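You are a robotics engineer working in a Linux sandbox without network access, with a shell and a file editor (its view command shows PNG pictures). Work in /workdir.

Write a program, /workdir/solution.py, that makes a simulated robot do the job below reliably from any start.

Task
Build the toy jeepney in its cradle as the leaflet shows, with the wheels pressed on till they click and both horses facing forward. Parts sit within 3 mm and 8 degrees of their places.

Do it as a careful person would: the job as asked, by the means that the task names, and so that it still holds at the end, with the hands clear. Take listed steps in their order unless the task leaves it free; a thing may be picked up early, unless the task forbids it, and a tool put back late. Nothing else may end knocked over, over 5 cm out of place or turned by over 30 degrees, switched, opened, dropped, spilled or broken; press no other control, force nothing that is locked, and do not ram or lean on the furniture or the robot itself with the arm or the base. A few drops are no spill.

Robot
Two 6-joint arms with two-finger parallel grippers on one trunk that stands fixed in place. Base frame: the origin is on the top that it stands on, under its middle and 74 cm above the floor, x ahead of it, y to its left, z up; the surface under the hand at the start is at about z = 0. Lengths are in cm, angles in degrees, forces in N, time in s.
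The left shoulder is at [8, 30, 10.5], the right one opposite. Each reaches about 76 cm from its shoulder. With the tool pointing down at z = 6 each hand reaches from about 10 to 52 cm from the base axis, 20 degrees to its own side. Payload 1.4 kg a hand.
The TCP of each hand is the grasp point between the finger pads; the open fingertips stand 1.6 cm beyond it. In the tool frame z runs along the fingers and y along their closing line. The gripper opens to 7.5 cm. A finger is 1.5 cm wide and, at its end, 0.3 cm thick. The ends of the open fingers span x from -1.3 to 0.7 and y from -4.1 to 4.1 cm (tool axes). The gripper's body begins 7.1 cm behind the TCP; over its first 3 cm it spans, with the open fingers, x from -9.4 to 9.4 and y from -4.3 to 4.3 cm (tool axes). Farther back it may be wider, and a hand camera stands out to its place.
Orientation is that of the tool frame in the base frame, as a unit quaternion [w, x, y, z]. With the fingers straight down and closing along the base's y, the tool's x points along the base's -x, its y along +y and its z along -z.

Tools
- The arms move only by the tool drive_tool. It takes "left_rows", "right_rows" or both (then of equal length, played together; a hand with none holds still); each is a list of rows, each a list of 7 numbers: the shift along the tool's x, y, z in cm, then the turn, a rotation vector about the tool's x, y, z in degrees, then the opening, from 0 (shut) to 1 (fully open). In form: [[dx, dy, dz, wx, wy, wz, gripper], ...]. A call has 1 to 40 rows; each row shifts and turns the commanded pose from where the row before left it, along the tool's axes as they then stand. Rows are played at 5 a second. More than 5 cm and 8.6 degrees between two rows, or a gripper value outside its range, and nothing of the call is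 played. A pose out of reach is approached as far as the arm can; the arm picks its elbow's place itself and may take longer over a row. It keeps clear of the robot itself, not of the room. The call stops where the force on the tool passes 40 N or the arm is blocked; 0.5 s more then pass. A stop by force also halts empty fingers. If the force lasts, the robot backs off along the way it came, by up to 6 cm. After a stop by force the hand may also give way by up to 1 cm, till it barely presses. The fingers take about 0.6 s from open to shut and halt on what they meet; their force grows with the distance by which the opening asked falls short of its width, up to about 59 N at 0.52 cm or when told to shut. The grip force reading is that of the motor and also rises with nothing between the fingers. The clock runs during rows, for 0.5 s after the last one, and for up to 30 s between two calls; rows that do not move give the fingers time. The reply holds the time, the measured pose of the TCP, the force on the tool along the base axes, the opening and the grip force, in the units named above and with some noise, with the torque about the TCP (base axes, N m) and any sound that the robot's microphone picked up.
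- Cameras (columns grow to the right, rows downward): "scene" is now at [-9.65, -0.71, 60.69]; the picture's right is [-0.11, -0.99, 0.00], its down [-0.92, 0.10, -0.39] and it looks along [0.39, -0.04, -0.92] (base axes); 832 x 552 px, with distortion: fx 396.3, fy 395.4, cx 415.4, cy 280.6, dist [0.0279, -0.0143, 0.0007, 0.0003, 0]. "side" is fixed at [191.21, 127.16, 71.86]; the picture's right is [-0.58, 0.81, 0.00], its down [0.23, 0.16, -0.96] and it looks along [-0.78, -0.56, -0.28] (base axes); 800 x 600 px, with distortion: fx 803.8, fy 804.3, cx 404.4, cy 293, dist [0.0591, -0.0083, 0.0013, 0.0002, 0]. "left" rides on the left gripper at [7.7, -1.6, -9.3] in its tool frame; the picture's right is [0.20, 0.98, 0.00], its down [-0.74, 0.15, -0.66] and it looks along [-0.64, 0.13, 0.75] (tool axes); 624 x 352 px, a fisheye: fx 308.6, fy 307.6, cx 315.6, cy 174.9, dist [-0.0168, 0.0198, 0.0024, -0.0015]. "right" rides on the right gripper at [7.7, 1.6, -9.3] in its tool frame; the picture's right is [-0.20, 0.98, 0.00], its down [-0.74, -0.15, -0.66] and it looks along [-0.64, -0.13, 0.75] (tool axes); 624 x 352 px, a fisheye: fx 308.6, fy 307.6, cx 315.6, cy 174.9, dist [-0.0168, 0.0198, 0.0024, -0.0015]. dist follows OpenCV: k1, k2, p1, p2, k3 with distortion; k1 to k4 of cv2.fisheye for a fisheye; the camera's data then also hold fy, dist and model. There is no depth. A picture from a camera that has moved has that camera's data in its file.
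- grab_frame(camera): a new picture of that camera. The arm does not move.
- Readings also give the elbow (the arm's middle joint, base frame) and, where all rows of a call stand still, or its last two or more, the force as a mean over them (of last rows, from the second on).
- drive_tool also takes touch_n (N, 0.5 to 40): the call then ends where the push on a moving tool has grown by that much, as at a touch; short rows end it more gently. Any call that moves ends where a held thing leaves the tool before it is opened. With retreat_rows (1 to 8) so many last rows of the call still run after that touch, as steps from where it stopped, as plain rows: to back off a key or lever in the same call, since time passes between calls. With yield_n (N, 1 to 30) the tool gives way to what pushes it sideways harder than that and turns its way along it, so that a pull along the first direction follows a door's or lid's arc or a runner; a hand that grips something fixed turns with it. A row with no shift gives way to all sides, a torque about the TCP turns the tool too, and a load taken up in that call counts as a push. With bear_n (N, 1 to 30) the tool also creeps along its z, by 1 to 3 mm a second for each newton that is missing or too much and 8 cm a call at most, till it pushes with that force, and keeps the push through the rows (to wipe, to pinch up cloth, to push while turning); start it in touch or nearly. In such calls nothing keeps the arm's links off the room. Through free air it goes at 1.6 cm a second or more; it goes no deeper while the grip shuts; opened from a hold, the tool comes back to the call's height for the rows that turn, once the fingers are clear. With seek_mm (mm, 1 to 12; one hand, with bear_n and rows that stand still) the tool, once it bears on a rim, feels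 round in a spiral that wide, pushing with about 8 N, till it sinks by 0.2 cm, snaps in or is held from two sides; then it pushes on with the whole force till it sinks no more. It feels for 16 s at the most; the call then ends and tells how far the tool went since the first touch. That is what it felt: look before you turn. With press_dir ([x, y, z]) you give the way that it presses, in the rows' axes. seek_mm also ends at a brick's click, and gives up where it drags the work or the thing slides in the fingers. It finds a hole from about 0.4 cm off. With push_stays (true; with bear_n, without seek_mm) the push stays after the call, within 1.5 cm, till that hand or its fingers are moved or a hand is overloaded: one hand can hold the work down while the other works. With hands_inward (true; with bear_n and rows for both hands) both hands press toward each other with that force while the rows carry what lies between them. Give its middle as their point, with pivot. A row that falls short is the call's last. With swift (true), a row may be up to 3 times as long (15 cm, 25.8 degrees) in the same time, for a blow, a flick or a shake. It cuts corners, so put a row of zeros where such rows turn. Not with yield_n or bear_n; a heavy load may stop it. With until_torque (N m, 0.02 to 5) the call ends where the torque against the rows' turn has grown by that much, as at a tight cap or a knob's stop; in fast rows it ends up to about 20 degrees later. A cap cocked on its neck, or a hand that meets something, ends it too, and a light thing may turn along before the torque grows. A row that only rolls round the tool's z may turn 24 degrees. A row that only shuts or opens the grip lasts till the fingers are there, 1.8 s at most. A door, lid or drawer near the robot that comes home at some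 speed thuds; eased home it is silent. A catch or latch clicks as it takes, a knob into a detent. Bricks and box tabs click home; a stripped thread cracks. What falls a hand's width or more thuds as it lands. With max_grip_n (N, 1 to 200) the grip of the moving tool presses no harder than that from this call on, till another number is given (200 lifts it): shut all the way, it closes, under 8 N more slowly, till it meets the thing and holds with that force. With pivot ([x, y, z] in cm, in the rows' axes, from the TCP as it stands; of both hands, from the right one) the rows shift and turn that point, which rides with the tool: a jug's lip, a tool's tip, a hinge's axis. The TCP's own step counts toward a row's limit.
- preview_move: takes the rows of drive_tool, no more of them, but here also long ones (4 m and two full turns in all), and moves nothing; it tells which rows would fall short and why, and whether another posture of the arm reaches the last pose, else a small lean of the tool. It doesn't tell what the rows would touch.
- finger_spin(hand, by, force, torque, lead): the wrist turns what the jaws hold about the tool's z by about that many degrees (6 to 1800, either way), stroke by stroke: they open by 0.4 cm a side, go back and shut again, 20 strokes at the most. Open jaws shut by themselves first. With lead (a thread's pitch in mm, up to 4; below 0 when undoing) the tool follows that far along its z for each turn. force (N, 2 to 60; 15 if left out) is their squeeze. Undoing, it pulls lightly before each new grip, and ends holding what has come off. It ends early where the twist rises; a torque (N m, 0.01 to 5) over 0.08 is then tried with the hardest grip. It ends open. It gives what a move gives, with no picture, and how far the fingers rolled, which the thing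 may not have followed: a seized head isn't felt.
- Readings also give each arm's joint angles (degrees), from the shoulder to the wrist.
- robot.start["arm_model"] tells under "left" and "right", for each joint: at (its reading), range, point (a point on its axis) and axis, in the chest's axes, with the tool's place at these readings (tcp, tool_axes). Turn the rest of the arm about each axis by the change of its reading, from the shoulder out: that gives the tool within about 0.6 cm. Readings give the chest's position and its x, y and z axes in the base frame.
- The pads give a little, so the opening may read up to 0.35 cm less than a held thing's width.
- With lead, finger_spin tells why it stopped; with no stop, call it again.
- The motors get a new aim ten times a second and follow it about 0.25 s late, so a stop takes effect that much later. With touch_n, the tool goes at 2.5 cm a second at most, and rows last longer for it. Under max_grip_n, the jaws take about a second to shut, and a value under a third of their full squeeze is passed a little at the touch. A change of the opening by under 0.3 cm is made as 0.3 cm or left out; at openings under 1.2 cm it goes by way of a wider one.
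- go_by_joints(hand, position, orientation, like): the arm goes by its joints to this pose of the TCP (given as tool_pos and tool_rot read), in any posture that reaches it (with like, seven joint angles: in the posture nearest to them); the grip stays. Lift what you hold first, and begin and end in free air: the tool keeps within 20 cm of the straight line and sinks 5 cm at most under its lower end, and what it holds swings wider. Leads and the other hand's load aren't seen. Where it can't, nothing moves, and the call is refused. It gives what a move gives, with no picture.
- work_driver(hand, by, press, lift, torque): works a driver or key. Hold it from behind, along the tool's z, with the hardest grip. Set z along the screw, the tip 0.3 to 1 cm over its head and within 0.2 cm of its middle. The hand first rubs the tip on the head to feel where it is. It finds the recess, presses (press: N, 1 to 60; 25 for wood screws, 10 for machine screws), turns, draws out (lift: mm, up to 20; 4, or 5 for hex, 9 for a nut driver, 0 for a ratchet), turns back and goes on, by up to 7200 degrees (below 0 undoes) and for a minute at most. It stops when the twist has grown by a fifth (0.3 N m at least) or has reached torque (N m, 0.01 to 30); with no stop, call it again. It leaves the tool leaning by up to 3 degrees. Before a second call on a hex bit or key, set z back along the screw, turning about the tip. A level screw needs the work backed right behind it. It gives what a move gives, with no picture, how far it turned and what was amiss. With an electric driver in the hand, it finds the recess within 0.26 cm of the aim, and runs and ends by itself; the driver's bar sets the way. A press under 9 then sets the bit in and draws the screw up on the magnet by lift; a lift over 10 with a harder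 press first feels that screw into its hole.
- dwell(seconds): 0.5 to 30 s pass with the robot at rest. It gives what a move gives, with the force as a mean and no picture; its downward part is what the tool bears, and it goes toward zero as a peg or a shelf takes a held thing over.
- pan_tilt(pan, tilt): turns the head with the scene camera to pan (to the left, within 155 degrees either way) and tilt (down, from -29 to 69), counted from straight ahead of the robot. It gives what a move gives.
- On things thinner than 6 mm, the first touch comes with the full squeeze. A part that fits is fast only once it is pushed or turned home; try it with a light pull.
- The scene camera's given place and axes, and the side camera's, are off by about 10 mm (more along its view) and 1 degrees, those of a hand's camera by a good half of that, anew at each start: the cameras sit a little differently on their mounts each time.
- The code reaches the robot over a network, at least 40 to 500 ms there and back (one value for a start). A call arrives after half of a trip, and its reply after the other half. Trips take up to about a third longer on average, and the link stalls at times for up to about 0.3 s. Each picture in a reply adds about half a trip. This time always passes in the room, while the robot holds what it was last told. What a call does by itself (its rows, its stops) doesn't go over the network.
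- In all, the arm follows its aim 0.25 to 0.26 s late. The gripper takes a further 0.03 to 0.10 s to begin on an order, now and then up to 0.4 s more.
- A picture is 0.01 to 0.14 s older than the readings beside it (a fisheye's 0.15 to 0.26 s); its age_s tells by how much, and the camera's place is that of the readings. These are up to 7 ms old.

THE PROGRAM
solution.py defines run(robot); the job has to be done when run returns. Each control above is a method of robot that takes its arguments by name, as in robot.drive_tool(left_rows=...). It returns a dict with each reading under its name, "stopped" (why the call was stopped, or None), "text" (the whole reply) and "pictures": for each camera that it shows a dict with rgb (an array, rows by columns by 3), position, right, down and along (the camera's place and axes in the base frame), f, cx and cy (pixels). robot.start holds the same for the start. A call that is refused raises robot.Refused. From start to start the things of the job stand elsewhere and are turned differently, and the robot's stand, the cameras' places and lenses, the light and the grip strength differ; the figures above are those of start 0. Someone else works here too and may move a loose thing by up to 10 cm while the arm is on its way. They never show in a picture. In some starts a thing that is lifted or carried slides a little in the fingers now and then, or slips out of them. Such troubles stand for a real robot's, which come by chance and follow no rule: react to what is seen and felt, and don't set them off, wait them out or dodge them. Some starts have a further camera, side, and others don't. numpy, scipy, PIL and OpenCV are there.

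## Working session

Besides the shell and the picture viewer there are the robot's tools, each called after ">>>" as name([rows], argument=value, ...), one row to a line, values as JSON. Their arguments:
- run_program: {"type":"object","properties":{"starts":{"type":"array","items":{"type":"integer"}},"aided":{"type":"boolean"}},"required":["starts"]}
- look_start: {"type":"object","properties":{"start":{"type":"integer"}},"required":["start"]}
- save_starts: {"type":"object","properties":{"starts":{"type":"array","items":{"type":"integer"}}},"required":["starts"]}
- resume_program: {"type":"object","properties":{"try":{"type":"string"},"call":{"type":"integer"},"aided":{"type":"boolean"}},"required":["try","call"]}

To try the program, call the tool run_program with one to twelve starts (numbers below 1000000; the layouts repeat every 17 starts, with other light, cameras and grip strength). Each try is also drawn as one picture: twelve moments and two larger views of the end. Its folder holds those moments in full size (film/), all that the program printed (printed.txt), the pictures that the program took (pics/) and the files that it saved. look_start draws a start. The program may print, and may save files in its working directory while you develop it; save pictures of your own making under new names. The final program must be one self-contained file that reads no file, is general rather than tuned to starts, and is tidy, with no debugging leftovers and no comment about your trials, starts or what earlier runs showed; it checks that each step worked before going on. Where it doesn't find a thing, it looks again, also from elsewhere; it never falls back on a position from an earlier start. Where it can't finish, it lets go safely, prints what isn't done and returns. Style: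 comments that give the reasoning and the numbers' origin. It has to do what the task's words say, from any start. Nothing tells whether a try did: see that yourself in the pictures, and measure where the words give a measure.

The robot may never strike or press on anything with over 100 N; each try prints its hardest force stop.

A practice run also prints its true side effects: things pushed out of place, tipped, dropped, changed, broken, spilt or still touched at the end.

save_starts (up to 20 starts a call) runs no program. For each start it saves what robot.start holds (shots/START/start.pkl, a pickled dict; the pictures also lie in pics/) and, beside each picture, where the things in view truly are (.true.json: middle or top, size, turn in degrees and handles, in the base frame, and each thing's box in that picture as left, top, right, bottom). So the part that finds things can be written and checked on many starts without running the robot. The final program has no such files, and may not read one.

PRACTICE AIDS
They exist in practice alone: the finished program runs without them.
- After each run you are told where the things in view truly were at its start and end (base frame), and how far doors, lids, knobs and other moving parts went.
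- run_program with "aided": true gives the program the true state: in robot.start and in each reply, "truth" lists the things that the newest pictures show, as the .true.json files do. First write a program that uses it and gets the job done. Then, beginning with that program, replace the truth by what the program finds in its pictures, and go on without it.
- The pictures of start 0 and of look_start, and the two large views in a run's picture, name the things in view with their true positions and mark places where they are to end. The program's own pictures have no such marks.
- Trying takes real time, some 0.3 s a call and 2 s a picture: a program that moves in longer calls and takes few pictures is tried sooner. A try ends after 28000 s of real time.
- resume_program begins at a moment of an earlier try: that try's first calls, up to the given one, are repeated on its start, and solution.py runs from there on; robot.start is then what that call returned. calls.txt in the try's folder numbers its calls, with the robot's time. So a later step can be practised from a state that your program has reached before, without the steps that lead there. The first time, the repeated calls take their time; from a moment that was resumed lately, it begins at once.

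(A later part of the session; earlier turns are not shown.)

```bash
cd /workdir; cat src/j_planner.py src/i_grips.py
```

```text
# ----------------------------------------------------------------------------------------------
# Planning the next move of a part: straight to its seat, or by way of one or two stops, where
# it gets another grip or another hand. Costs are in about the risk of a tilt of 40 degrees.
# ----------------------------------------------------------------------------------------------
Move = collections.namedtuple("Move", "cost part hand grip width skew opening seat")

# Beyond the reach of a square grip, the fingers may close askew: the part then leans over and turns
# on the spot (degrees) into line with the pads. A slot lets it lean, but its board would turn too.
SKEWS = sorted((abs(lean) / 4 + abs(turn) / 8, lean, turn)
               for lean in (0, -8, 8, -16, 16) for turn in (0, -5, 5, -10, 10, -20, 20, -30, 30, -45, 45))
TURN_IN_SLOT, STOP_COST = 10, 5
SIGHT = np.array([-0.6, 0, 0.8])        # from the hand's camera to the pads, in the tool frame
# The cost of standing a part upright on the table, where it may tip over.
TOP_HEAVY = {"wheel": 4, "panel": 4, "windscreen": 4, "horse": 3}


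class Planner:
    def __init__(self, world, part, without=(), keep_off=(), failed=()):
        """`without` are things taken to be gone; stops are to be far from the places `keep_off`;
        grips like those of the `failed` moves are dearer."""
        self.world, self.part, self.without, self.keep_off = world, part, [part, *without], keep_off
        self.grips, self.hands = Grips(part), list(world.hands.values())
        self.spaces = [Space(world, hand, OPEN, self.without, other_parked=True) for hand in self.hands]
        self.take, self.skew, self.opening = map(np.array, zip(*map(self.takes, self.spaces)))
        self.shunned = np.zeros(self.take.shape)
        for move in (move for move in failed if move.part is part):
            unlike = np.linalg.norm((self.grips.pose - move.grip) * (3, 3, 3, 1), axis=(1, 2))
            self.shunned[self.hands.index(move.hand)] += 4 * ramp(unlike, 3, 1)
        if not isinstance(part.holder, Hand):
            self.take, self.shunned = self.take + self.shunned, 0

    def costs(self, space, T, spare=SPARE_TO_TAKE, way_out=LIFT):
        return pose_costs(space, T @ self.grips.pose, self.grips.width + spare, way_out)

    def takes(self, space):
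        """For each grip, the cost of taking the part where it is, and the skew and opening for that."""
        grips, part = self.grips, self.part
        cost, skews, openings = np.full(len(grips.cost), np.inf), grips.pose.copy(), grips.width.copy()
        if isinstance(part.holder, Hand):
            cost[0] = 0 if part.holder is space.hand else np.inf
            return cost, skews, openings
        X = part.pose @ grips.pose
        for extra, lean, turn in SKEWS[:1] if part.kind == "wheel" else SKEWS:
            if part.holder is not None:
                extra += abs(turn) / 3 if abs(turn) <= TURN_IN_SLOT else np.inf
            # What costs much more than the best take can't win, not even if it spares a stop.
            i = np.flatnonzero((np.minimum(cost, cost.min() + STOP_COST + 3) > extra + grips.cost) & (X[:, 2, 2] < -0.3))
            if len(i):
                skew = skewed(X[i], lean, turn)
                opening = np.minimum(grips.width[i] + SPARE_TO_TAKE + np.hypot(lean, turn) / 14, OPEN)
                new = extra + grips.cost[i] + pose_costs(space, X[i] @ skew, opening, LIFT)
                for k in np.flatnonzero(new < cost[i]):
                    if not extra or straddles(part.shape, grips.pose[i[k]] @ skew[k], opening[k]):
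                        cost[i[k]], skews[i[k]], openings[i[k]] = new[k], skew[k], opening[k]
        return cost, skews, openings

    def leaves(self, seat):
        """For each hand and grip, the cost of setting the part into the seat."""
        strays = [(thing.shape, thing.pose) for thing in self.world.things
                  if thing.known and thing.holder is None and thing not in self.without and thing.kind in FACES]
        swept = np.vstack([apply(shift(out * way_out_of(seat)) @ seat_pose(seat), self.part.shape.skin) for out in (0, 0.7, 1.4)])
        if gaps(swept, np.zeros(len(swept)), strays).min() < 0.6:
            return np.full(self.take.shape, np.inf)
        return self.grips.best_in_family(self.poor_view(seat) + np.array([
            self.costs(space, seat_pose(seat), SPARE_TO_LEAVE, way_out_of(seat)) for space in self.spaces]))

    def poor_view(self, seat):
        """A camera that looks level can't tell how far the part is from a slot or a peg below it.
        That is worst for a bench, which has to meet two pegs at once."""
        sight = (seat_pose(seat) @ self.grips.pose)[:, 2, :3] @ SIGHT
        weight = 0 if seat.holder is None else {"wheel": 0, "bench": 10}.get(self.part.kind, 5)
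        return weight * ramp(-sight, 0.5, 0.1)

    def best(self, total, seat):
        h, k = np.unravel_index(total.argmin(), total.shape)
        return Move(total[h, k], self.part, self.hands[h], self.grips.pose[k], self.grips.width[k],
                    self.skew[h, k], self.opening[h, k], seat)

    def next_move(self, seat):
        leave = self.leaves(seat)
        direct = self.best(self.take + self.shunned + leave, seat)
        if direct.cost < STOP_COST + 2 or np.isinf(leave.min()):
            return direct
        return min(direct, self.to_stop(leave), key=lambda move: move.cost)

    def to_stop(self, leave=0):
        """The best move to a stop, if it costs `leave` to finish with each hand and grip. Stops on
        the table are first rated as if it were bare, and in full only once they seem best."""
        stops = self.slot_stops() + self.table_stops() if np.isfinite(self.take.min()) else []
        if not stops:
            return self.best(self.take + np.inf, None)
        stops, extra = [stop for stop, _ in stops], STOP_COST + np.array([cost for _, cost in stops])
        bare = [Space(self.world, hand, OPEN, self.world.things, other_parked=True) for hand in self.hands]

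        def rate(stop, spaces):
            return [self.costs(space, seat_pose(stop)) for space in spaces]
        exact = np.array([stop.holder is not None for stop in stops])
        work = np.array([rate(stop, self.spaces if full else bare) for stop, full in zip(stops, exact)], np.float32)
        unseen = np.array([[self.poor_view(stop)] for stop in stops], np.float32)
        while True:
            down, up = self.grips.best_in_family(work + unseen), work + self.grips.cost
            last = extra + (up + leave).min((1, 2))
            onward = np.minimum(last, extra + (up + (down + last[:, None, None]).min(0)).min((1, 2)))
            total = self.take + down + onward[:, None, None]
            k = total.min((1, 2)).argmin()
            if exact[k] or np.isinf(total[k].min()):
                return self.best(total[k], stops[k])
            work[k], exact[k] = rate(stops[k], self.spaces), True

    def wanted_free(self, place):
        return any(np.linalg.norm(place[:2] - spot[:2]) < 10 + self.part.shape.radius for spot in self.keep_off)

    def slot_stops(self):
        """Empty slots in the boards, either way round. A panel also stands on end in a windscreen's."""
        kind, stops = self.part.kind, []
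        for board in (thing for thing in self.world.things if thing.known and thing.kind.endswith("board")):
            others = [(thing.shape, thing.pose) for thing in self.world.things
                      if thing.known and thing not in (board, self.part)]
            for slot_kind, T, _ in board_slots(1 if board.kind == "left board" else -1):
                ways = [np.eye(4)] * (slot_kind == kind)
                if (slot_kind, kind) == ("windscreen", "panel"):
                    ways = [flat(0, 0, np.pi / 2) @ resting(kind, (0, turn, 0)) for turn in (-90, 90)]
                place = apply(board.pose @ T, [(0, 0, 0.5)])
                if gaps(place, np.zeros(1), others)[0] > 0.8 and not self.wanted_free(place[0]):
                    stops += [(Seat(board, T @ flat(0, 0, yaw) @ way, LIFT), 1) for way in ways for yaw in (0, np.pi)]
        return stops

    def stances(self):
        """The ways of leaving the part on the table, with their costs. One that has tumbled may have
        to be turned over by stages; and at a pinch it is let go of just as it hangs, from close above."""
        part = self.part
        turns = [((0, 0, 0), TOP_HEAVY.get(part.kind, 0))] + [((0, 90, 0), 3)] * (part.kind == "bench")
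        if part.kind == "wheel" or part.tumbled:
            turns += [(turn, 1) for turn in TUMBLED.get(part.kind, ())]
        stances = [(resting(part.kind, turn), cost) for turn, cost in turns]
        if isinstance(part.holder, Hand):
            hanging = rotvec(rot([0, np.pi, 0]) @ part.local[:3, :3]) / DEG
            stances.append((shift(0.6 * UP) @ resting(part.kind, hanging), 15))
        return stances

    def table_stops(self):
        """Poses on bare table, in the best spots for each hand and for both together."""
        world, bodies, kind = self.world, self.world.bodies([self.part]), self.part.kind
        spots = np.array([(x, y, 1.0) for x in np.arange(-30, 70, 3) for y in np.arange(-50, 100, 3)])
        spots = spots[world.on_table(spots, 3) & (gaps(spots, np.zeros(len(spots)), bodies) > 2.5)]
        spots = spots[[not self.wanted_free(spot) for spot in spots]]
        elbow_room = cKDTree(np.vstack([apply(T, shape.skin) for shape, T in bodies])).query(spots)[0]
        # A hand works best 25 to 42 cm from its foot, and in front of the head's pole.
        awkward = np.array([np.maximum(np.abs(np.linalg.norm(spots - hand.links.foot, axis=1) - 33.5) - 8.5, 0)
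                            for hand in self.hands]) + np.maximum(5 - spots[:, 0], 0)
        chosen = []
        for weights, count in (((0.5, 0), 5), ((0.5, 0.5), 3)):
            merit = np.minimum(elbow_room, 12) - weights @ awkward
            for _ in range(min(count, len(spots))):
                chosen.append(merit.argmax())
                merit[np.linalg.norm(spots - spots[chosen[-1]], axis=1) < 5] -= 3
        skin, yaws = self.part.shape.skin[::3], np.arange(0, 360, 24) * DEG
        poses = [(flat(*spots[k, :2], yaw) @ stance, cost) for k in set(chosen) for stance, cost in self.stances()
                 for yaw in (yaws[:1] if kind == "wheel" and abs(stance[2, 1]) > 0.99 else yaws)]
        return [(Seat(None, T, LIFT), cost) for T, cost in poses if gaps(apply(T, skin), np.zeros(len(skin)), bodies).min() > 2]


# ----------------------------------------------------------------------------------------------
# A part beyond the reach of any grip is drawn nearer. With the hand rolled on its side and nearly
# level, the shut fingers reach 7 cm farther than a grip does. On a flat top they would only slide,
# as they rub no harder than the table: their sloping underside has to lie on a far edge.
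# ----------------------------------------------------------------------------------------------
CELL, CELLS = 0.2, 45       # height maps: cm a cell, and cells to either side of the part's middle
GRID = np.stack(np.meshgrid(*[np.arange(-CELLS, CELLS + 1) * CELL] * 2, 0, indexing="ij"), -1)[:, :, 0]


def height_map(shape, T):
    rays = unit(GRID.reshape(-1, 3) - 1000 * UP)
    depth = shape.cast(apply(inv(T), 1000 * UP), rays @ T[:3, :3])[0]
    return np.maximum(1000 + depth * rays[:, 2], 0).reshape(GRID.shape[:2])


def resting_heights(heights, R):
    """Over each cell: the height of the tool point at which the shut fingers, turned by R, touch
    the part, and where (x, y) they touch it."""
    ring = np.concatenate([np.linspace(a, b, 25) for a, b in itertools.pairwise([(0, -1), (0, 1), (1, 1), (1, -1), (0, -1)])])
    points = np.vstack([np.c_[0.54 + (back - 0.54) * ring[:, 0], outer * ring[:, 1], np.full(len(ring), z)] @ R.T
                        for z in np.arange(1.6, -3, -0.08) for back, _, outer in [finger_section(z)]])
    points = points[np.argsort(points[:, 2])]
    cells, lowest = np.unique(np.rint(points[:, :2] / CELL).astype(int), axis=0, return_index=True)
    padded, n = np.pad(heights, CELLS), len(heights)
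    touching = np.array([padded[i:i + n, j:j + n] - z for (i, j), z in zip(cells + CELLS, points[lowest, 2])], np.float32)
    return touching.max(0), GRID[..., :2] + cells[touching.argmax(0)] * CELL


def chance_of_holding(resting_at, contact, way):
    """For each cell, the chance that the part follows a pull along `way`. The fingers should rise
    squarely along the pull, also if they come down 0.4 cm off, should have no drop beside them, and
    should pull in line with the part's middle. The weights come from a friction model of the parts."""
    slope = np.stack(np.gradient(cv2.blur(resting_at, (3, 3)), CELL), -1)
    rise = slope @ way
    square = rise / (np.linalg.norm(slope, axis=2) + 1e-6)
    merit = (1.3 * square + minimum_filter(square, 5).clip(0, 1) + 3 * minimum_filter(rise, 5).clip(0, 0.25)
             - 1.4 * np.minimum(resting_at - minimum_filter(resting_at, 5), 1)
             - 0.45 * np.abs(contact @ (way[1], -way[0])) - 0.3 * np.maximum(contact @ way, 0))
    return ((minimum_filter(rise, 3) > 0.12) & (minimum_filter(square, 3) > 0.4)) / (1 + np.exp(0.2 - merit))


def plan_drag(world, hand, part, tried):
    """The tool's pose in the part's frame and the shift to make, or None. It shuns the spots (part's
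    frame) that have been `tried`."""
    middle = apply(part.pose, part.shape.centre)
    frame = flat(*middle[:2], np.arctan2(*(middle - hand.links.foot)[1::-1]))     # x points away from the arm
    heights, skin = height_map(part.shape, inv(frame) @ part.pose), apply(part.pose, part.shape.skin)
    pulls = []
    for turn in np.arange(-60, 61, 15) * DEG:
        way = -np.array([np.cos(turn), np.sin(turn), 0])
        free = [gaps(skin + cm * frame[:3, :3] @ way, np.zeros(len(skin)), world.obstacles([part])).min() > 0.8
                for cm in range(2, 10)]
        length = 1 + np.argmin([*free, False])
        pulls += [length * way] * int(length > 2)
    fresh = np.ones(heights.shape)
    for spot in tried:
        fresh *= 1 - 0.4 * ramp(np.linalg.norm((GRID - apply(inv(frame) @ part.pose, spot))[..., :2], axis=2), 2.5, 1)
    options = []
    for tilt, roll in itertools.product(range(50, 76, 5), (-105, -90, -75, -60, -30, 0, 30, 60, 75, 90, 105)):
        R = hand.links.forward([0, 0, np.pi / 2, (90 - tilt) * DEG, 0, roll * DEG])[0][0, :3, :3]
        resting_at, contact = resting_heights(heights, R)
        for pull in pulls:
            gain = -pull[0] * chance_of_holding(resting_at, contact, unit(pull[:2])) * fresh
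            i, j = np.nonzero(gain > 0.5)
            X = np.tile(pose(R), (len(i), 1, 1))
            X[:, :3, 3] = np.c_[GRID[i, j, :2], resting_at[i, j]]
            room = hand.postures(shift(1.5 * UP) @ frame @ X)[1]
            gain = gain[i, j] * (1 - 0.25 * ramp(room, 8 * DEG, 0)) * (room > 2 * DEG)
            options += [(gain[k], frame @ X[k], frame[:3, :3] @ pull) for k in np.argsort(-gain)[:6:2] if gain[k]]
    space, balls = Space(world, hand, 0, [part], other_parked=True), hand_balls(0, 0)
    for gain, X, pull in sorted(options, key=lambda option: -option[0]):
        q, room = hand.postures(np.array([shift(share * pull) @ X for share in np.linspace(0, 1, 6)]))
        lies_on_it = gaps(apply(shift(0.3 * UP) @ X, balls[:, :3]), balls[:, 3], [(part.shape, part.pose)]).min() < 0
        if room.min() > 1 * DEG and space.clearance(q).min() > 0.45 and not lies_on_it:
            trace("gain", gain)
            return inv(part.pose) @ X, pull
    return None


# ----------------------------------------------------------------------------------------------
# Grips. A grip is the tool's pose in a part's frame. Grips that differ only by a turn under
# which the part looks the same form a family: any member may take it and any other set it down.
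# ----------------------------------------------------------------------------------------------
def off_centre(spot, axis, offsets, cost):
    """Spots to either side, for a part that lies flat: the tips then stay above the table. They
    stand 0.7 cm beyond the spot, and 1 cm at a slant."""
    return [(np.add(spot, side * by * np.eye(3)[axis]), cost + by) for side in SIDES for by in offsets]


# Per kind: closing axis, width there, and pairs of (where the pads go, extra cost).
FACES = {
    "wheel": [(0, 4.36, [((0, 0.15, 0), 0), *off_centre((0, 0, 0), 1, [0.5], 0.5)])],
    "bench": [(1, 1.5, [((0, 0, 1.65), 0), ((-2.2, 0, 1.65), 0.5), ((-4.2, 0, 1.65), 1.5), ((-3.5, 0, 0.9), 2)])],
    "bonnet": [(1, 5.46, [((0, 0, 2.2), 0), ((-2, 0, 2.3), 0.7), ((2, 0, 2.3), 0.7)])],
    "roof": [(1, 3.86, [((1.3, 0, 2.15), 0), ((-1.2, 0, 2.15), 0.3)])],
    "panel": [(1, 0.66, [((x, 0, 5.0), (x / 5) ** 2) for x in (0, -3.6, 3.6, -6.6, 6.6)])],
    "windscreen": [(0, 0.66, [((0, y, 5.0), abs(y) / 4) for y in (0, -2.3, 2.3)]), (1, 6.06, [((0, 0, 4.6), 0.8)])],
    "sign": [(0, 0.66, [((0, 0, 1.7), 0)]), (1, 5.12, [((0, 0, 1.7), 0.8)])],
    "horse": [(1, 0.58, [((-0.05, 0, 1.95), 0), ((-0.9, 0, 2.6), 1.0)])],
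}
# More of them for a part that has tumbled.
EDGES = {
    "bench": [(2, 2.12, off_centre((-3.5, 0, 1.06), 1, [0.35], 2) + off_centre((0, 0, 1.06), 1, [0.35], 1.5))],
    "panel": [(2, 6.17, off_centre((-4.5, 0, 3.08), 1, [0.55, 0.8], 2.5) + off_centre((4.5, 0, 3.08), 1, [0.55, 0.8], 2.5))],
    "windscreen": [(1, 6.06, off_centre((0, 0, 3.2), 0, [0.55, 0.8], 2.5))],
    "sign": [(1, 5.12, off_centre((0, 0, 1.7), 0, [0.55, 0.8], 2.5))],
    "horse": [(0, 2.47, off_centre((0.18, 0, 1.7), 1, [0.55, 0.8], 4))],
}
SPARE_TO_TAKE, SPARE_TO_LEAVE = 1.2, 0.7    # cm that the fingers open beyond the part's width
LIFT = 1.5 * UP     # frees a part from any slot or peg, with 0.7 cm to spare

# A place for a part: its pose in a holder's frame (None: the table), and the shift that frees it.
Seat = collections.namedtuple("Seat", "holder local way_out")


def seat_pose(seat):
    return seat.local if seat.holder is None else seat.holder.pose @ seat.local


def way_out_of(seat):
    return seat.way_out if seat.holder is None else seat.holder.pose[:3, :3] @ seat.way_out


def same_looking_turns(kind):
    if kind == "wheel":
        return np.array([pose(rot([0, a, 0])) for a in np.arange(0, 360, 15) * DEG])
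    return np.array([np.eye(4)] + [flat(0, 0, np.pi)] * (kind in ("bench", "sign")))


@functools.lru_cache(maxsize=None)
def grips_on(kind, tumbled):
    """Rows of (pose, width, extra cost), for every tilt at which the hand keeps clear of the part."""
    rows = []
    for (axis, width, spots), sign in itertools.product(FACES[kind] + EDGES.get(kind, []) * tumbled, SIDES):
        closing, fingers = sign * np.eye(3)[axis], np.eye(3)[axis - 1]
        balls = hand_balls(round(min(width + 0.6, OPEN), 1), 0)
        for (spot, cost), tilt in itertools.product(spots, np.arange(0, 360, 10) * DEG):
            T = pose(np.c_[np.cross(closing, fingers), closing, fingers] @ rot([0, tilt, 0]), spot) @ shift(-PAD)
            if (SHAPES[kind].distance(apply(T, balls[:, :3])) > balls[:, 3] - 0.05).all():
                rows.append((T, width, cost))
    return rows


class Grips:
    """All grips on a part, family after family; if it is in a hand, that grip comes first."""

    def __init__(self, part):
        rows = [(inv(part.local), part.holder.width, 0)] if isinstance(part.holder, Hand) else []
        poses, widths, costs = map(np.array, zip(*rows, *grips_on(part.kind, part.tumbled)))
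        turns = same_looking_turns(part.kind)
        self.size, self.pose = len(turns), (turns @ poses[:, None]).reshape(-1, 4, 4)
        self.width, self.cost = np.repeat(widths, self.size), np.repeat(costs, self.size)

    def best_in_family(self, costs):
        """For each grip (last axis), the least cost among the members of its family."""
        return np.repeat(costs.reshape(*costs.shape[:-1], -1, self.size).min(-1), self.size, axis=-1)


def skewed(X, lean, turn):
    """For tool poses X, the step about the pads that leans the closing line and turns it about the upright."""
    up, steps = X[:, 2, :3], np.tile(np.eye(4), (len(X), 1, 1))
    leaned = Rotation.from_rotvec(lean * DEG * np.cross(up, (0, 1, 0)))
    steps[:, :3, :3] = (Rotation.from_rotvec(turn * DEG * up) * leaned).as_matrix()
    return shift(PAD) @ steps @ shift(-PAD)


def straddles(shape, T, opening):
    """Whether the open fingers can come to the pose T, in a part's frame, without touching it."""
    balls = hand_balls(round(opening, 1), 0)
    balls = np.vstack([balls[balls[:, 2] > -5] - (0, 0, back, 0) for back in (0, 1.5)])
    return (shape.distance(apply(T, balls[:, :3])) - balls[:, 3]).min() > 0.2


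def pose_costs(space, X, openings, way_out):
    """The cost (inf: impossible) of working at tool poses X: the hand has to come and go along its
    fingers at that opening, and to make the shift `way_out`. Upright and roomy is cheap."""
    cost, openings = np.full(len(X), np.inf), np.minimum(np.broadcast_to(openings, len(X)), OPEN)
    hand, possible = space.hand, X[:, 2, 2] < -0.3
    for space.width in np.unique(openings[possible]):
        i = np.flatnonzero(possible & (openings == space.width))
        clear, room = np.full(len(X), FAR), np.full(len(X), np.inf)
        for back, out in ((0, 0), (STAND_OFF / 2, 0), (0, 1), (STAND_OFF, 0)):
            q, to_limits = hand.postures(shift(out * way_out) @ X[i] @ shift(0, 0, -back))
            room[i] = np.minimum(room[i], to_limits)
            if back < STAND_OFF:        # at a pinch, half the stand-off will do
                i, q = i[to_limits > 1 * DEG], q[to_limits > 1 * DEG]
            if len(i):
                clear[i] = np.minimum(clear[i], space.clearance(q))
            i = i[clear[i] > 0]
        cost[i] = 2 * (np.arccos(np.clip(-X[i, 2, 2], -1, 1)) ** 2 + ramp(room[i], 12 * DEG, 0) ** 2 +
                       ramp(clear[i], 0.6, 0) ** 2)
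    return cost
```

```bash
cd /workdir; head -120 runs/013_start34/log.txt | cut -c1-200 | sed 's/stops so far.*//' | head -130
```

```text
   1    1.6   0.1m r rows 4  lag 0.09 0.10 -0.11 | -0.1 -0.0 -0.3 F 0 1 -3 w 7.5  
   2    3.6   0.2m l rows 6  lag -0.15 -0.03 -0.07 | 0.1 -0.3 0.1 F 2 -2 3 w 7.5  
   3    6.3   0.3m l rows 10  lag 0.09 -0.03 -0.27 | 0.1 0.5 0.4 F 0 1 1 w 7.5  
   5    8.1   0.5m l rows 4  lag -0.04 0.08 -0.20 | -0.1 0.1 0.1 F 0 -0 -1 w 7.5  
   7    9.9   0.7m l rows 4  lag -0.07 0.03 -0.01 | 0.1 0.1 0.4 F -1 -1 -4 w 7.5  
   9   11.6   0.8m l rows 4  lag 0.08 0.08 -0.00 | 0.1 0.2 0.2 F 0 -1 -2 w 1.19  
  11   13.5   1.0m l rows 4  lag 0.07 0.04 0.03 | 0.2 0.1 0.2 F -1 0 -2 w 1.19  
  13   15.2   1.2m l rows 4  lag -0.02 0.02 -0.03 | 0.2 0.1 0.3 F 2 -2 3 w 1.19  
  15   16.8   1.3m l rows 4  lag 0.13 -0.05 0.02 | 0.3 0.1 0.1 F 0 1 -3 w 1.19  
  17   18.5   1.5m l rows 4  lag 0.09 -0.03 0.00 | 0.3 0.1 -0.2 F 0 -2 4 w 1.19  
  18   18.5   1.7m   fit chassis 31 -2 -45 0.65/12.1
  18   18.5   1.7m   fit chassis 169 65 52 0.09/-3.8
  18   18.5   1.7m   fit chassis 56 81 40 0.09/-3.2
  18   18.5   1.8m   fit chassis 65 72 -138 0.06/-3.8
  18   18.5   1.8m   fit chassis 31 -1 -45 0.58/8.5
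  18   18.5   1.9m   fit left board 36 18 -49 0.58/10.5
  18   18.5   1.9m   fit left board 36 18 -49 0.61/10.5
  18   18.5   2.0m   fit right board 14 -16 -42 0.62/11.6
  18   18.5   2.0m   fit right board 14 -16 -41 0.72/9.3
  18   18.5   2.1m   fit leaflet 62 -20 41 0.00/-0.0
  18   18.5   2.1m   fit leaflet 40 -22 -22 0.17/-1.8
  18   18.5   2.2m   fit leaflet 56 -29 41 0.62/1.6
  18   18.5   2.2m   fit roof -10 -26 -148 0.46/3.1
  18   18.5   2.2m   fit roof 25 -29 -44 0.15/-2.1
  18   18.5   2.2m   fit roof 27 -32 107 0.14/-1.6
  18   18.5   2.3m   fit bonnet 38 42 -92 0.74/10.9
  18   18.5   2.3m   fit bonnet 38 42 -92 0.67/7.4
  18   18.5   2.3m   fit bench 59 22 45 0.83/9.5
  18   18.5   2.3m   fit bench 59 13 68 0.86/9.1
  18   18.5   2.3m   fit bench 59 13 65 0.83/8.6
  18   18.5   2.4m   fit bench 59 13 69 0.86/8.3
  18   18.5   2.4m   fit sign 28 24 28 0.39/0.9
  18   18.5   2.4m   fit sign 6 -9 104 0.00/-0.0
  18   18.5   2.4m   fit sign 26 26 132 0.48/1.4
  18   18.5   2.4m   fit sign 23 -19 139 0.83/4.1
  18   18.5   2.4m   fit sign 6 -7 121 0.00/-0.0
  18   18.5   2.4m   fit sign 42 17 42 0.00/-0.0
  18   18.5   2.4m   fit sign 23 -19 141 0.65/2.1
  18   18.5   2.4m    read
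  18   18.5   2.4m    read
  18   18.5   2.4m    read
  18   18.5   2.4m    read
  18   18.5   2.4m    read
  18   18.5   2.4m    read
  18   18.5   2.4m    read
  18   18.5   2.4m    read
  19   48.1   3.7m l rows 20  lag -0.19 -0.09 -0.00 | 0.1 0.0 -0.4 F -0 -3 3 w 1.19  
  20   54.9   4.0m r rows 27  lag -0.05 0.15 0.14 | -0.2 0.2 -0.2 F 1 -1 1 w 7.5  
  21   54.9   4.1m   look hand 0.57/2.0/933, hand 0.81/0.6/876, hand 0.68/0.3/955, hand 0.76/0.3/870, chassis 0.65/0.9/919, chassis 0.57/1.4/676, chassis 0.65/0.5/456, chassis 0.49/0.7/438, left board
  21   54.9   4.1m   fit roof -9 -26 -147 0.61/13.5
  22   60.5   4.4m r rows 15  lag 0.00 -0.09 0.05 | -0.1 0.0 0.3 F -0 -1 -2 w 7.5  
  23   60.5   4.5m   look roof 0.61/1.6/1397, hand 0.74/0.2/702, roof 0.65/3.2/1191 || true -10.3 -44.6 1.5 yaw -105 err 0.32 0.05 -0.00
  23   60.5   4.6m   fit roof -8 -26 -147 0.68/14.8
  24   68.3   5.0m r rows 25  lag -0.21 0.11 0.02 | -0.2 -0.3 -0.2 F -0 2 -3 w 7.5  
  25   71.5   5.2m l rows 13  lag -0.07 -0.20 0.05 | 0.1 -0.1 -0.5 F -2 6 -1 w 7.48  
  26   71.5   5.3m   look roof 0.68/0.2/1191, roof 0.61/1.3/1423, hand 0.66/0.2/946, chassis 0.37/1.4/810, right board 0.71/1.0/527 
  26   71.5   5.3m   fit sign 13 -11 125 0.08/-2.0
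  26   71.5   5.3m   fit sign 7 -5 -3 0.00/-0.0
  26   71.5   5.3m   fit sign 37 -24 87 0.05/-1.8
  27   78.2   5.6m l rows 19  lag -0.09 -0.07 -0.00 | -0.1 0.0 0.1 F 1 -3 2 w 7.48  
  28   78.2   5.7m   look hand 0.77/0.2/934, chassis 0.52/1.8/840, right board 0.61/1.8/466 
  28   78.2   5.7m   fit sign 35 -24 -37 0.29/0.4
  28   78.2   5.7m   fit sign 44 -34 124 0.18/-0.6
  29   82.3   5.9m l rows 10  lag -0.10 0.15 -0.06 | -0.4 -0.1 0.4 F 1 -5 1 w 7.48  
  30   82.3   6.0m   look hand 0.77/0.2/941, chassis 0.69/1.6/707, right board 0.54/1.1/702 
  30   82.3   6.0m   fit sign 10 -7 54 0.00/-0.0
  30   82.3   6.0m   fit sign 14 -12 47 0.29/0.3
  30   82.3   6.0m   fit sign 39 -42 24 0.35/0.7
  30   82.3   6.0m   fit sign 35 -29 44 0.28/0.4
  30   82.3   6.0m   fit sign 37 -35 27 0.12/-0.9
  31   91.7   6.5m l rows 25  lag 0.06 -0.21 0.05 | 0.2 0.2 -0.6 F 1 -4 0 w 7.48  
  32   91.7   6.6m   look hand 0.75/0.2/952, chassis! 0.32/0.8/293, right board 0.65/0.8/523 
  32   91.7   6.6m   fit sign 22 -15 53 0.52/1.9
  32   91.7   6.6m   fit sign 36 -25 6 0.12/-1.1
  33   96.3   6.8m l rows 13  lag -0.11 0.04 0.02 | -0.1 0.2 0.2 F 1 0 -3 w 7.48  
  34  100.7   7.1m r rows 22  lag 0.00 0.00 0.00 | 0.0 0.0 0.0 F 0 -2 5 w 7.5 stopped in row 19 (right hand): the force on the tool passed its limit at 46 N (the readings are from after the stop); the
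  35  104.8   7.4m r rows 17  lag 1.63 0.00 0.68 | -2.6 0.7 3.6 F -0 1 -4 w 7.5  
  36  108.5   7.5m l rows 15  lag 0.01 -0.09 0.19 | -0.1 -0.3 -0.2 F -3 4 -2 w 7.48  
  37  108.5   7.6m   look hand 0.80/0.3/931, chassis 0.60/1.8/1727, right board 0.44/0.4/33 
  37  108.5   7.6m   fit sign 45 11 120 0.27/0.1
  38  115.7   8.0m l rows 27  lag -0.08 0.17 0.09 | 0.1 -0.2 0.8 F 1 -2 2 w 7.48  
  39  115.7   8.1m   look hand 0.69/0.3/826, right board 0.68/4.6/332 
  39  115.7   8.1m   fit sign -11 -31 74 0.00/-0.0
  40  119.1   8.3m l rows 9  lag 0.04 0.16 0.00 | -0.0 0.5 -0.2 F -2 4 -2 w 7.48  
  41  119.1   8.4m   look hand 0.65/0.2/893, chassis 0.52/2.8/1525, left board 0.73/0.3/52 
  41  119.1   8.4m   fit sign 24 -17 142 0.48/2.1
  41  119.1   8.4m   fit sign 36 5 38 0.97/10.1
  41  119.1   8.4m   fit sign 9 -6 55 0.69/2.8
  41  119.1   8.4m    read
  42  124.4   8.7m l rows 10  lag -0.03 -0.20 0.05 | 0.4 0.3 -0.1 F 1 -1 3 w 7.48  
  43  128.8   8.9m r rows 19  lag 0.24 -0.00 0.14 | 0.2 0.3 0.5 F -2 -1 -1 w 7.5  
  44  128.8   9.0m   look sign 0.94/0.4/199, hand 0.59/0.7/881, chassis 0.55/3.2/1203 || true 1.7 8.5 1.3 yaw -99 err -0.04 -0.07 -0.01
  44  128.8   9.0m   fit sign 31 21 25 0.06/-1.1
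  44  128.8   9.0m   fit sign 38 13 159 0.06/-1.4
  44  128.8   9.0m   fit sign 44 11 119 0.35/0.6
  45  135.6   9.4m r rows 19  lag -0.14 -0.17 0.05 | -0.0 -0.2 -0.4 F 0 1 -3 w 7.5  
  46  139.4   9.6m l rows 15  lag 0.11 0.01 0.17 | -0.0 -0.2 -0.0 F -4 6 -2 w 7.48  
  47  139.4   9.7m   look hand 0.39/0.3/944, chassis 0.50/1.2/747, right board! 0.25/2.4/174 
  47  139.4   9.7m   fit sign 45 -7 114 0.43/1.6
  48  143.8   9.9m l rows 11  lag -0.18 -0.13 0.02 | 0.0 -0.5 0.7 F 2 -4 1 w 7.48  
  49  143.8  10.0m   look hand 0.67/0.3/962, chassis 0.53/2.2/790, left board! 0.15/0.7/238 
  49  143.8  10.0m   fit sign 39 10 4 0.25/0.0
  49  143.8  10.0m   fit sign 98 54 89 0.04/-1.3
  49  143.8  10.0m   fit sign 43 12 -44 0.00/-0.0
  49  143.8  10.0m   fit sign 102 48 90 0.02/-1.4
  49  143.8  10.0m   fit sign 64 17 155 0.00/-0.0
  49  143.8  10.0m   fit sign 56 3 -64 0.13/-1.2
  50  148.6  10.2m l rows 7  lag 0.10 -0.09 0.06 | 0.1 0.6 0.7 F 0 -1 -1 w 7.48  
  51  152.1  10.4m r rows 14  lag -0.05 -0.00 0.25 | -0.4 0.1 0.7 F 0 -2 1 w 7.48  
  52  152.1  10.5m   look hand! 0.15/0.7/913, chassis 0.46/1.4/177 
  53  156.2  10.7m r rows 14  lag -0.04 -0.11 0.05 | -0.0 -0.1 -0.3 F -0 1 -3 w 7.5  
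  54  159.4  10.9m l rows 13  lag -0.07 0.02 0.33 | 0.3 0.0 0.6 F 0 0 2 w 7.48  
  55  159.4  11.0m   look hand 0.73/0.4/911, right board 0.75/1.6/288 
  55  159.4  11.0m   fit sign -12 -29 0 0.00/-0.0
  56  162.4  11.1m l rows 8  lag -0.07 0.23 0.17 | -0.1 0.1 0.0 F 0 -1 2 w 7.48  
  57  162.4  11.3m   look hand 0.80/0.3/886, chassis! 0.28/1.5/1071, left board 0.53/1.0/101 
  57  162.4  11.3m   fit sign 13 -10 43 0.78/3.1
  57  162.4  11.3m   fit sign 35 13 35 0.22/-0.2
  57  162.4  11.3m   fit sign 36 5 39 0.86/5.9
  57  162.4  11.3m    read
```

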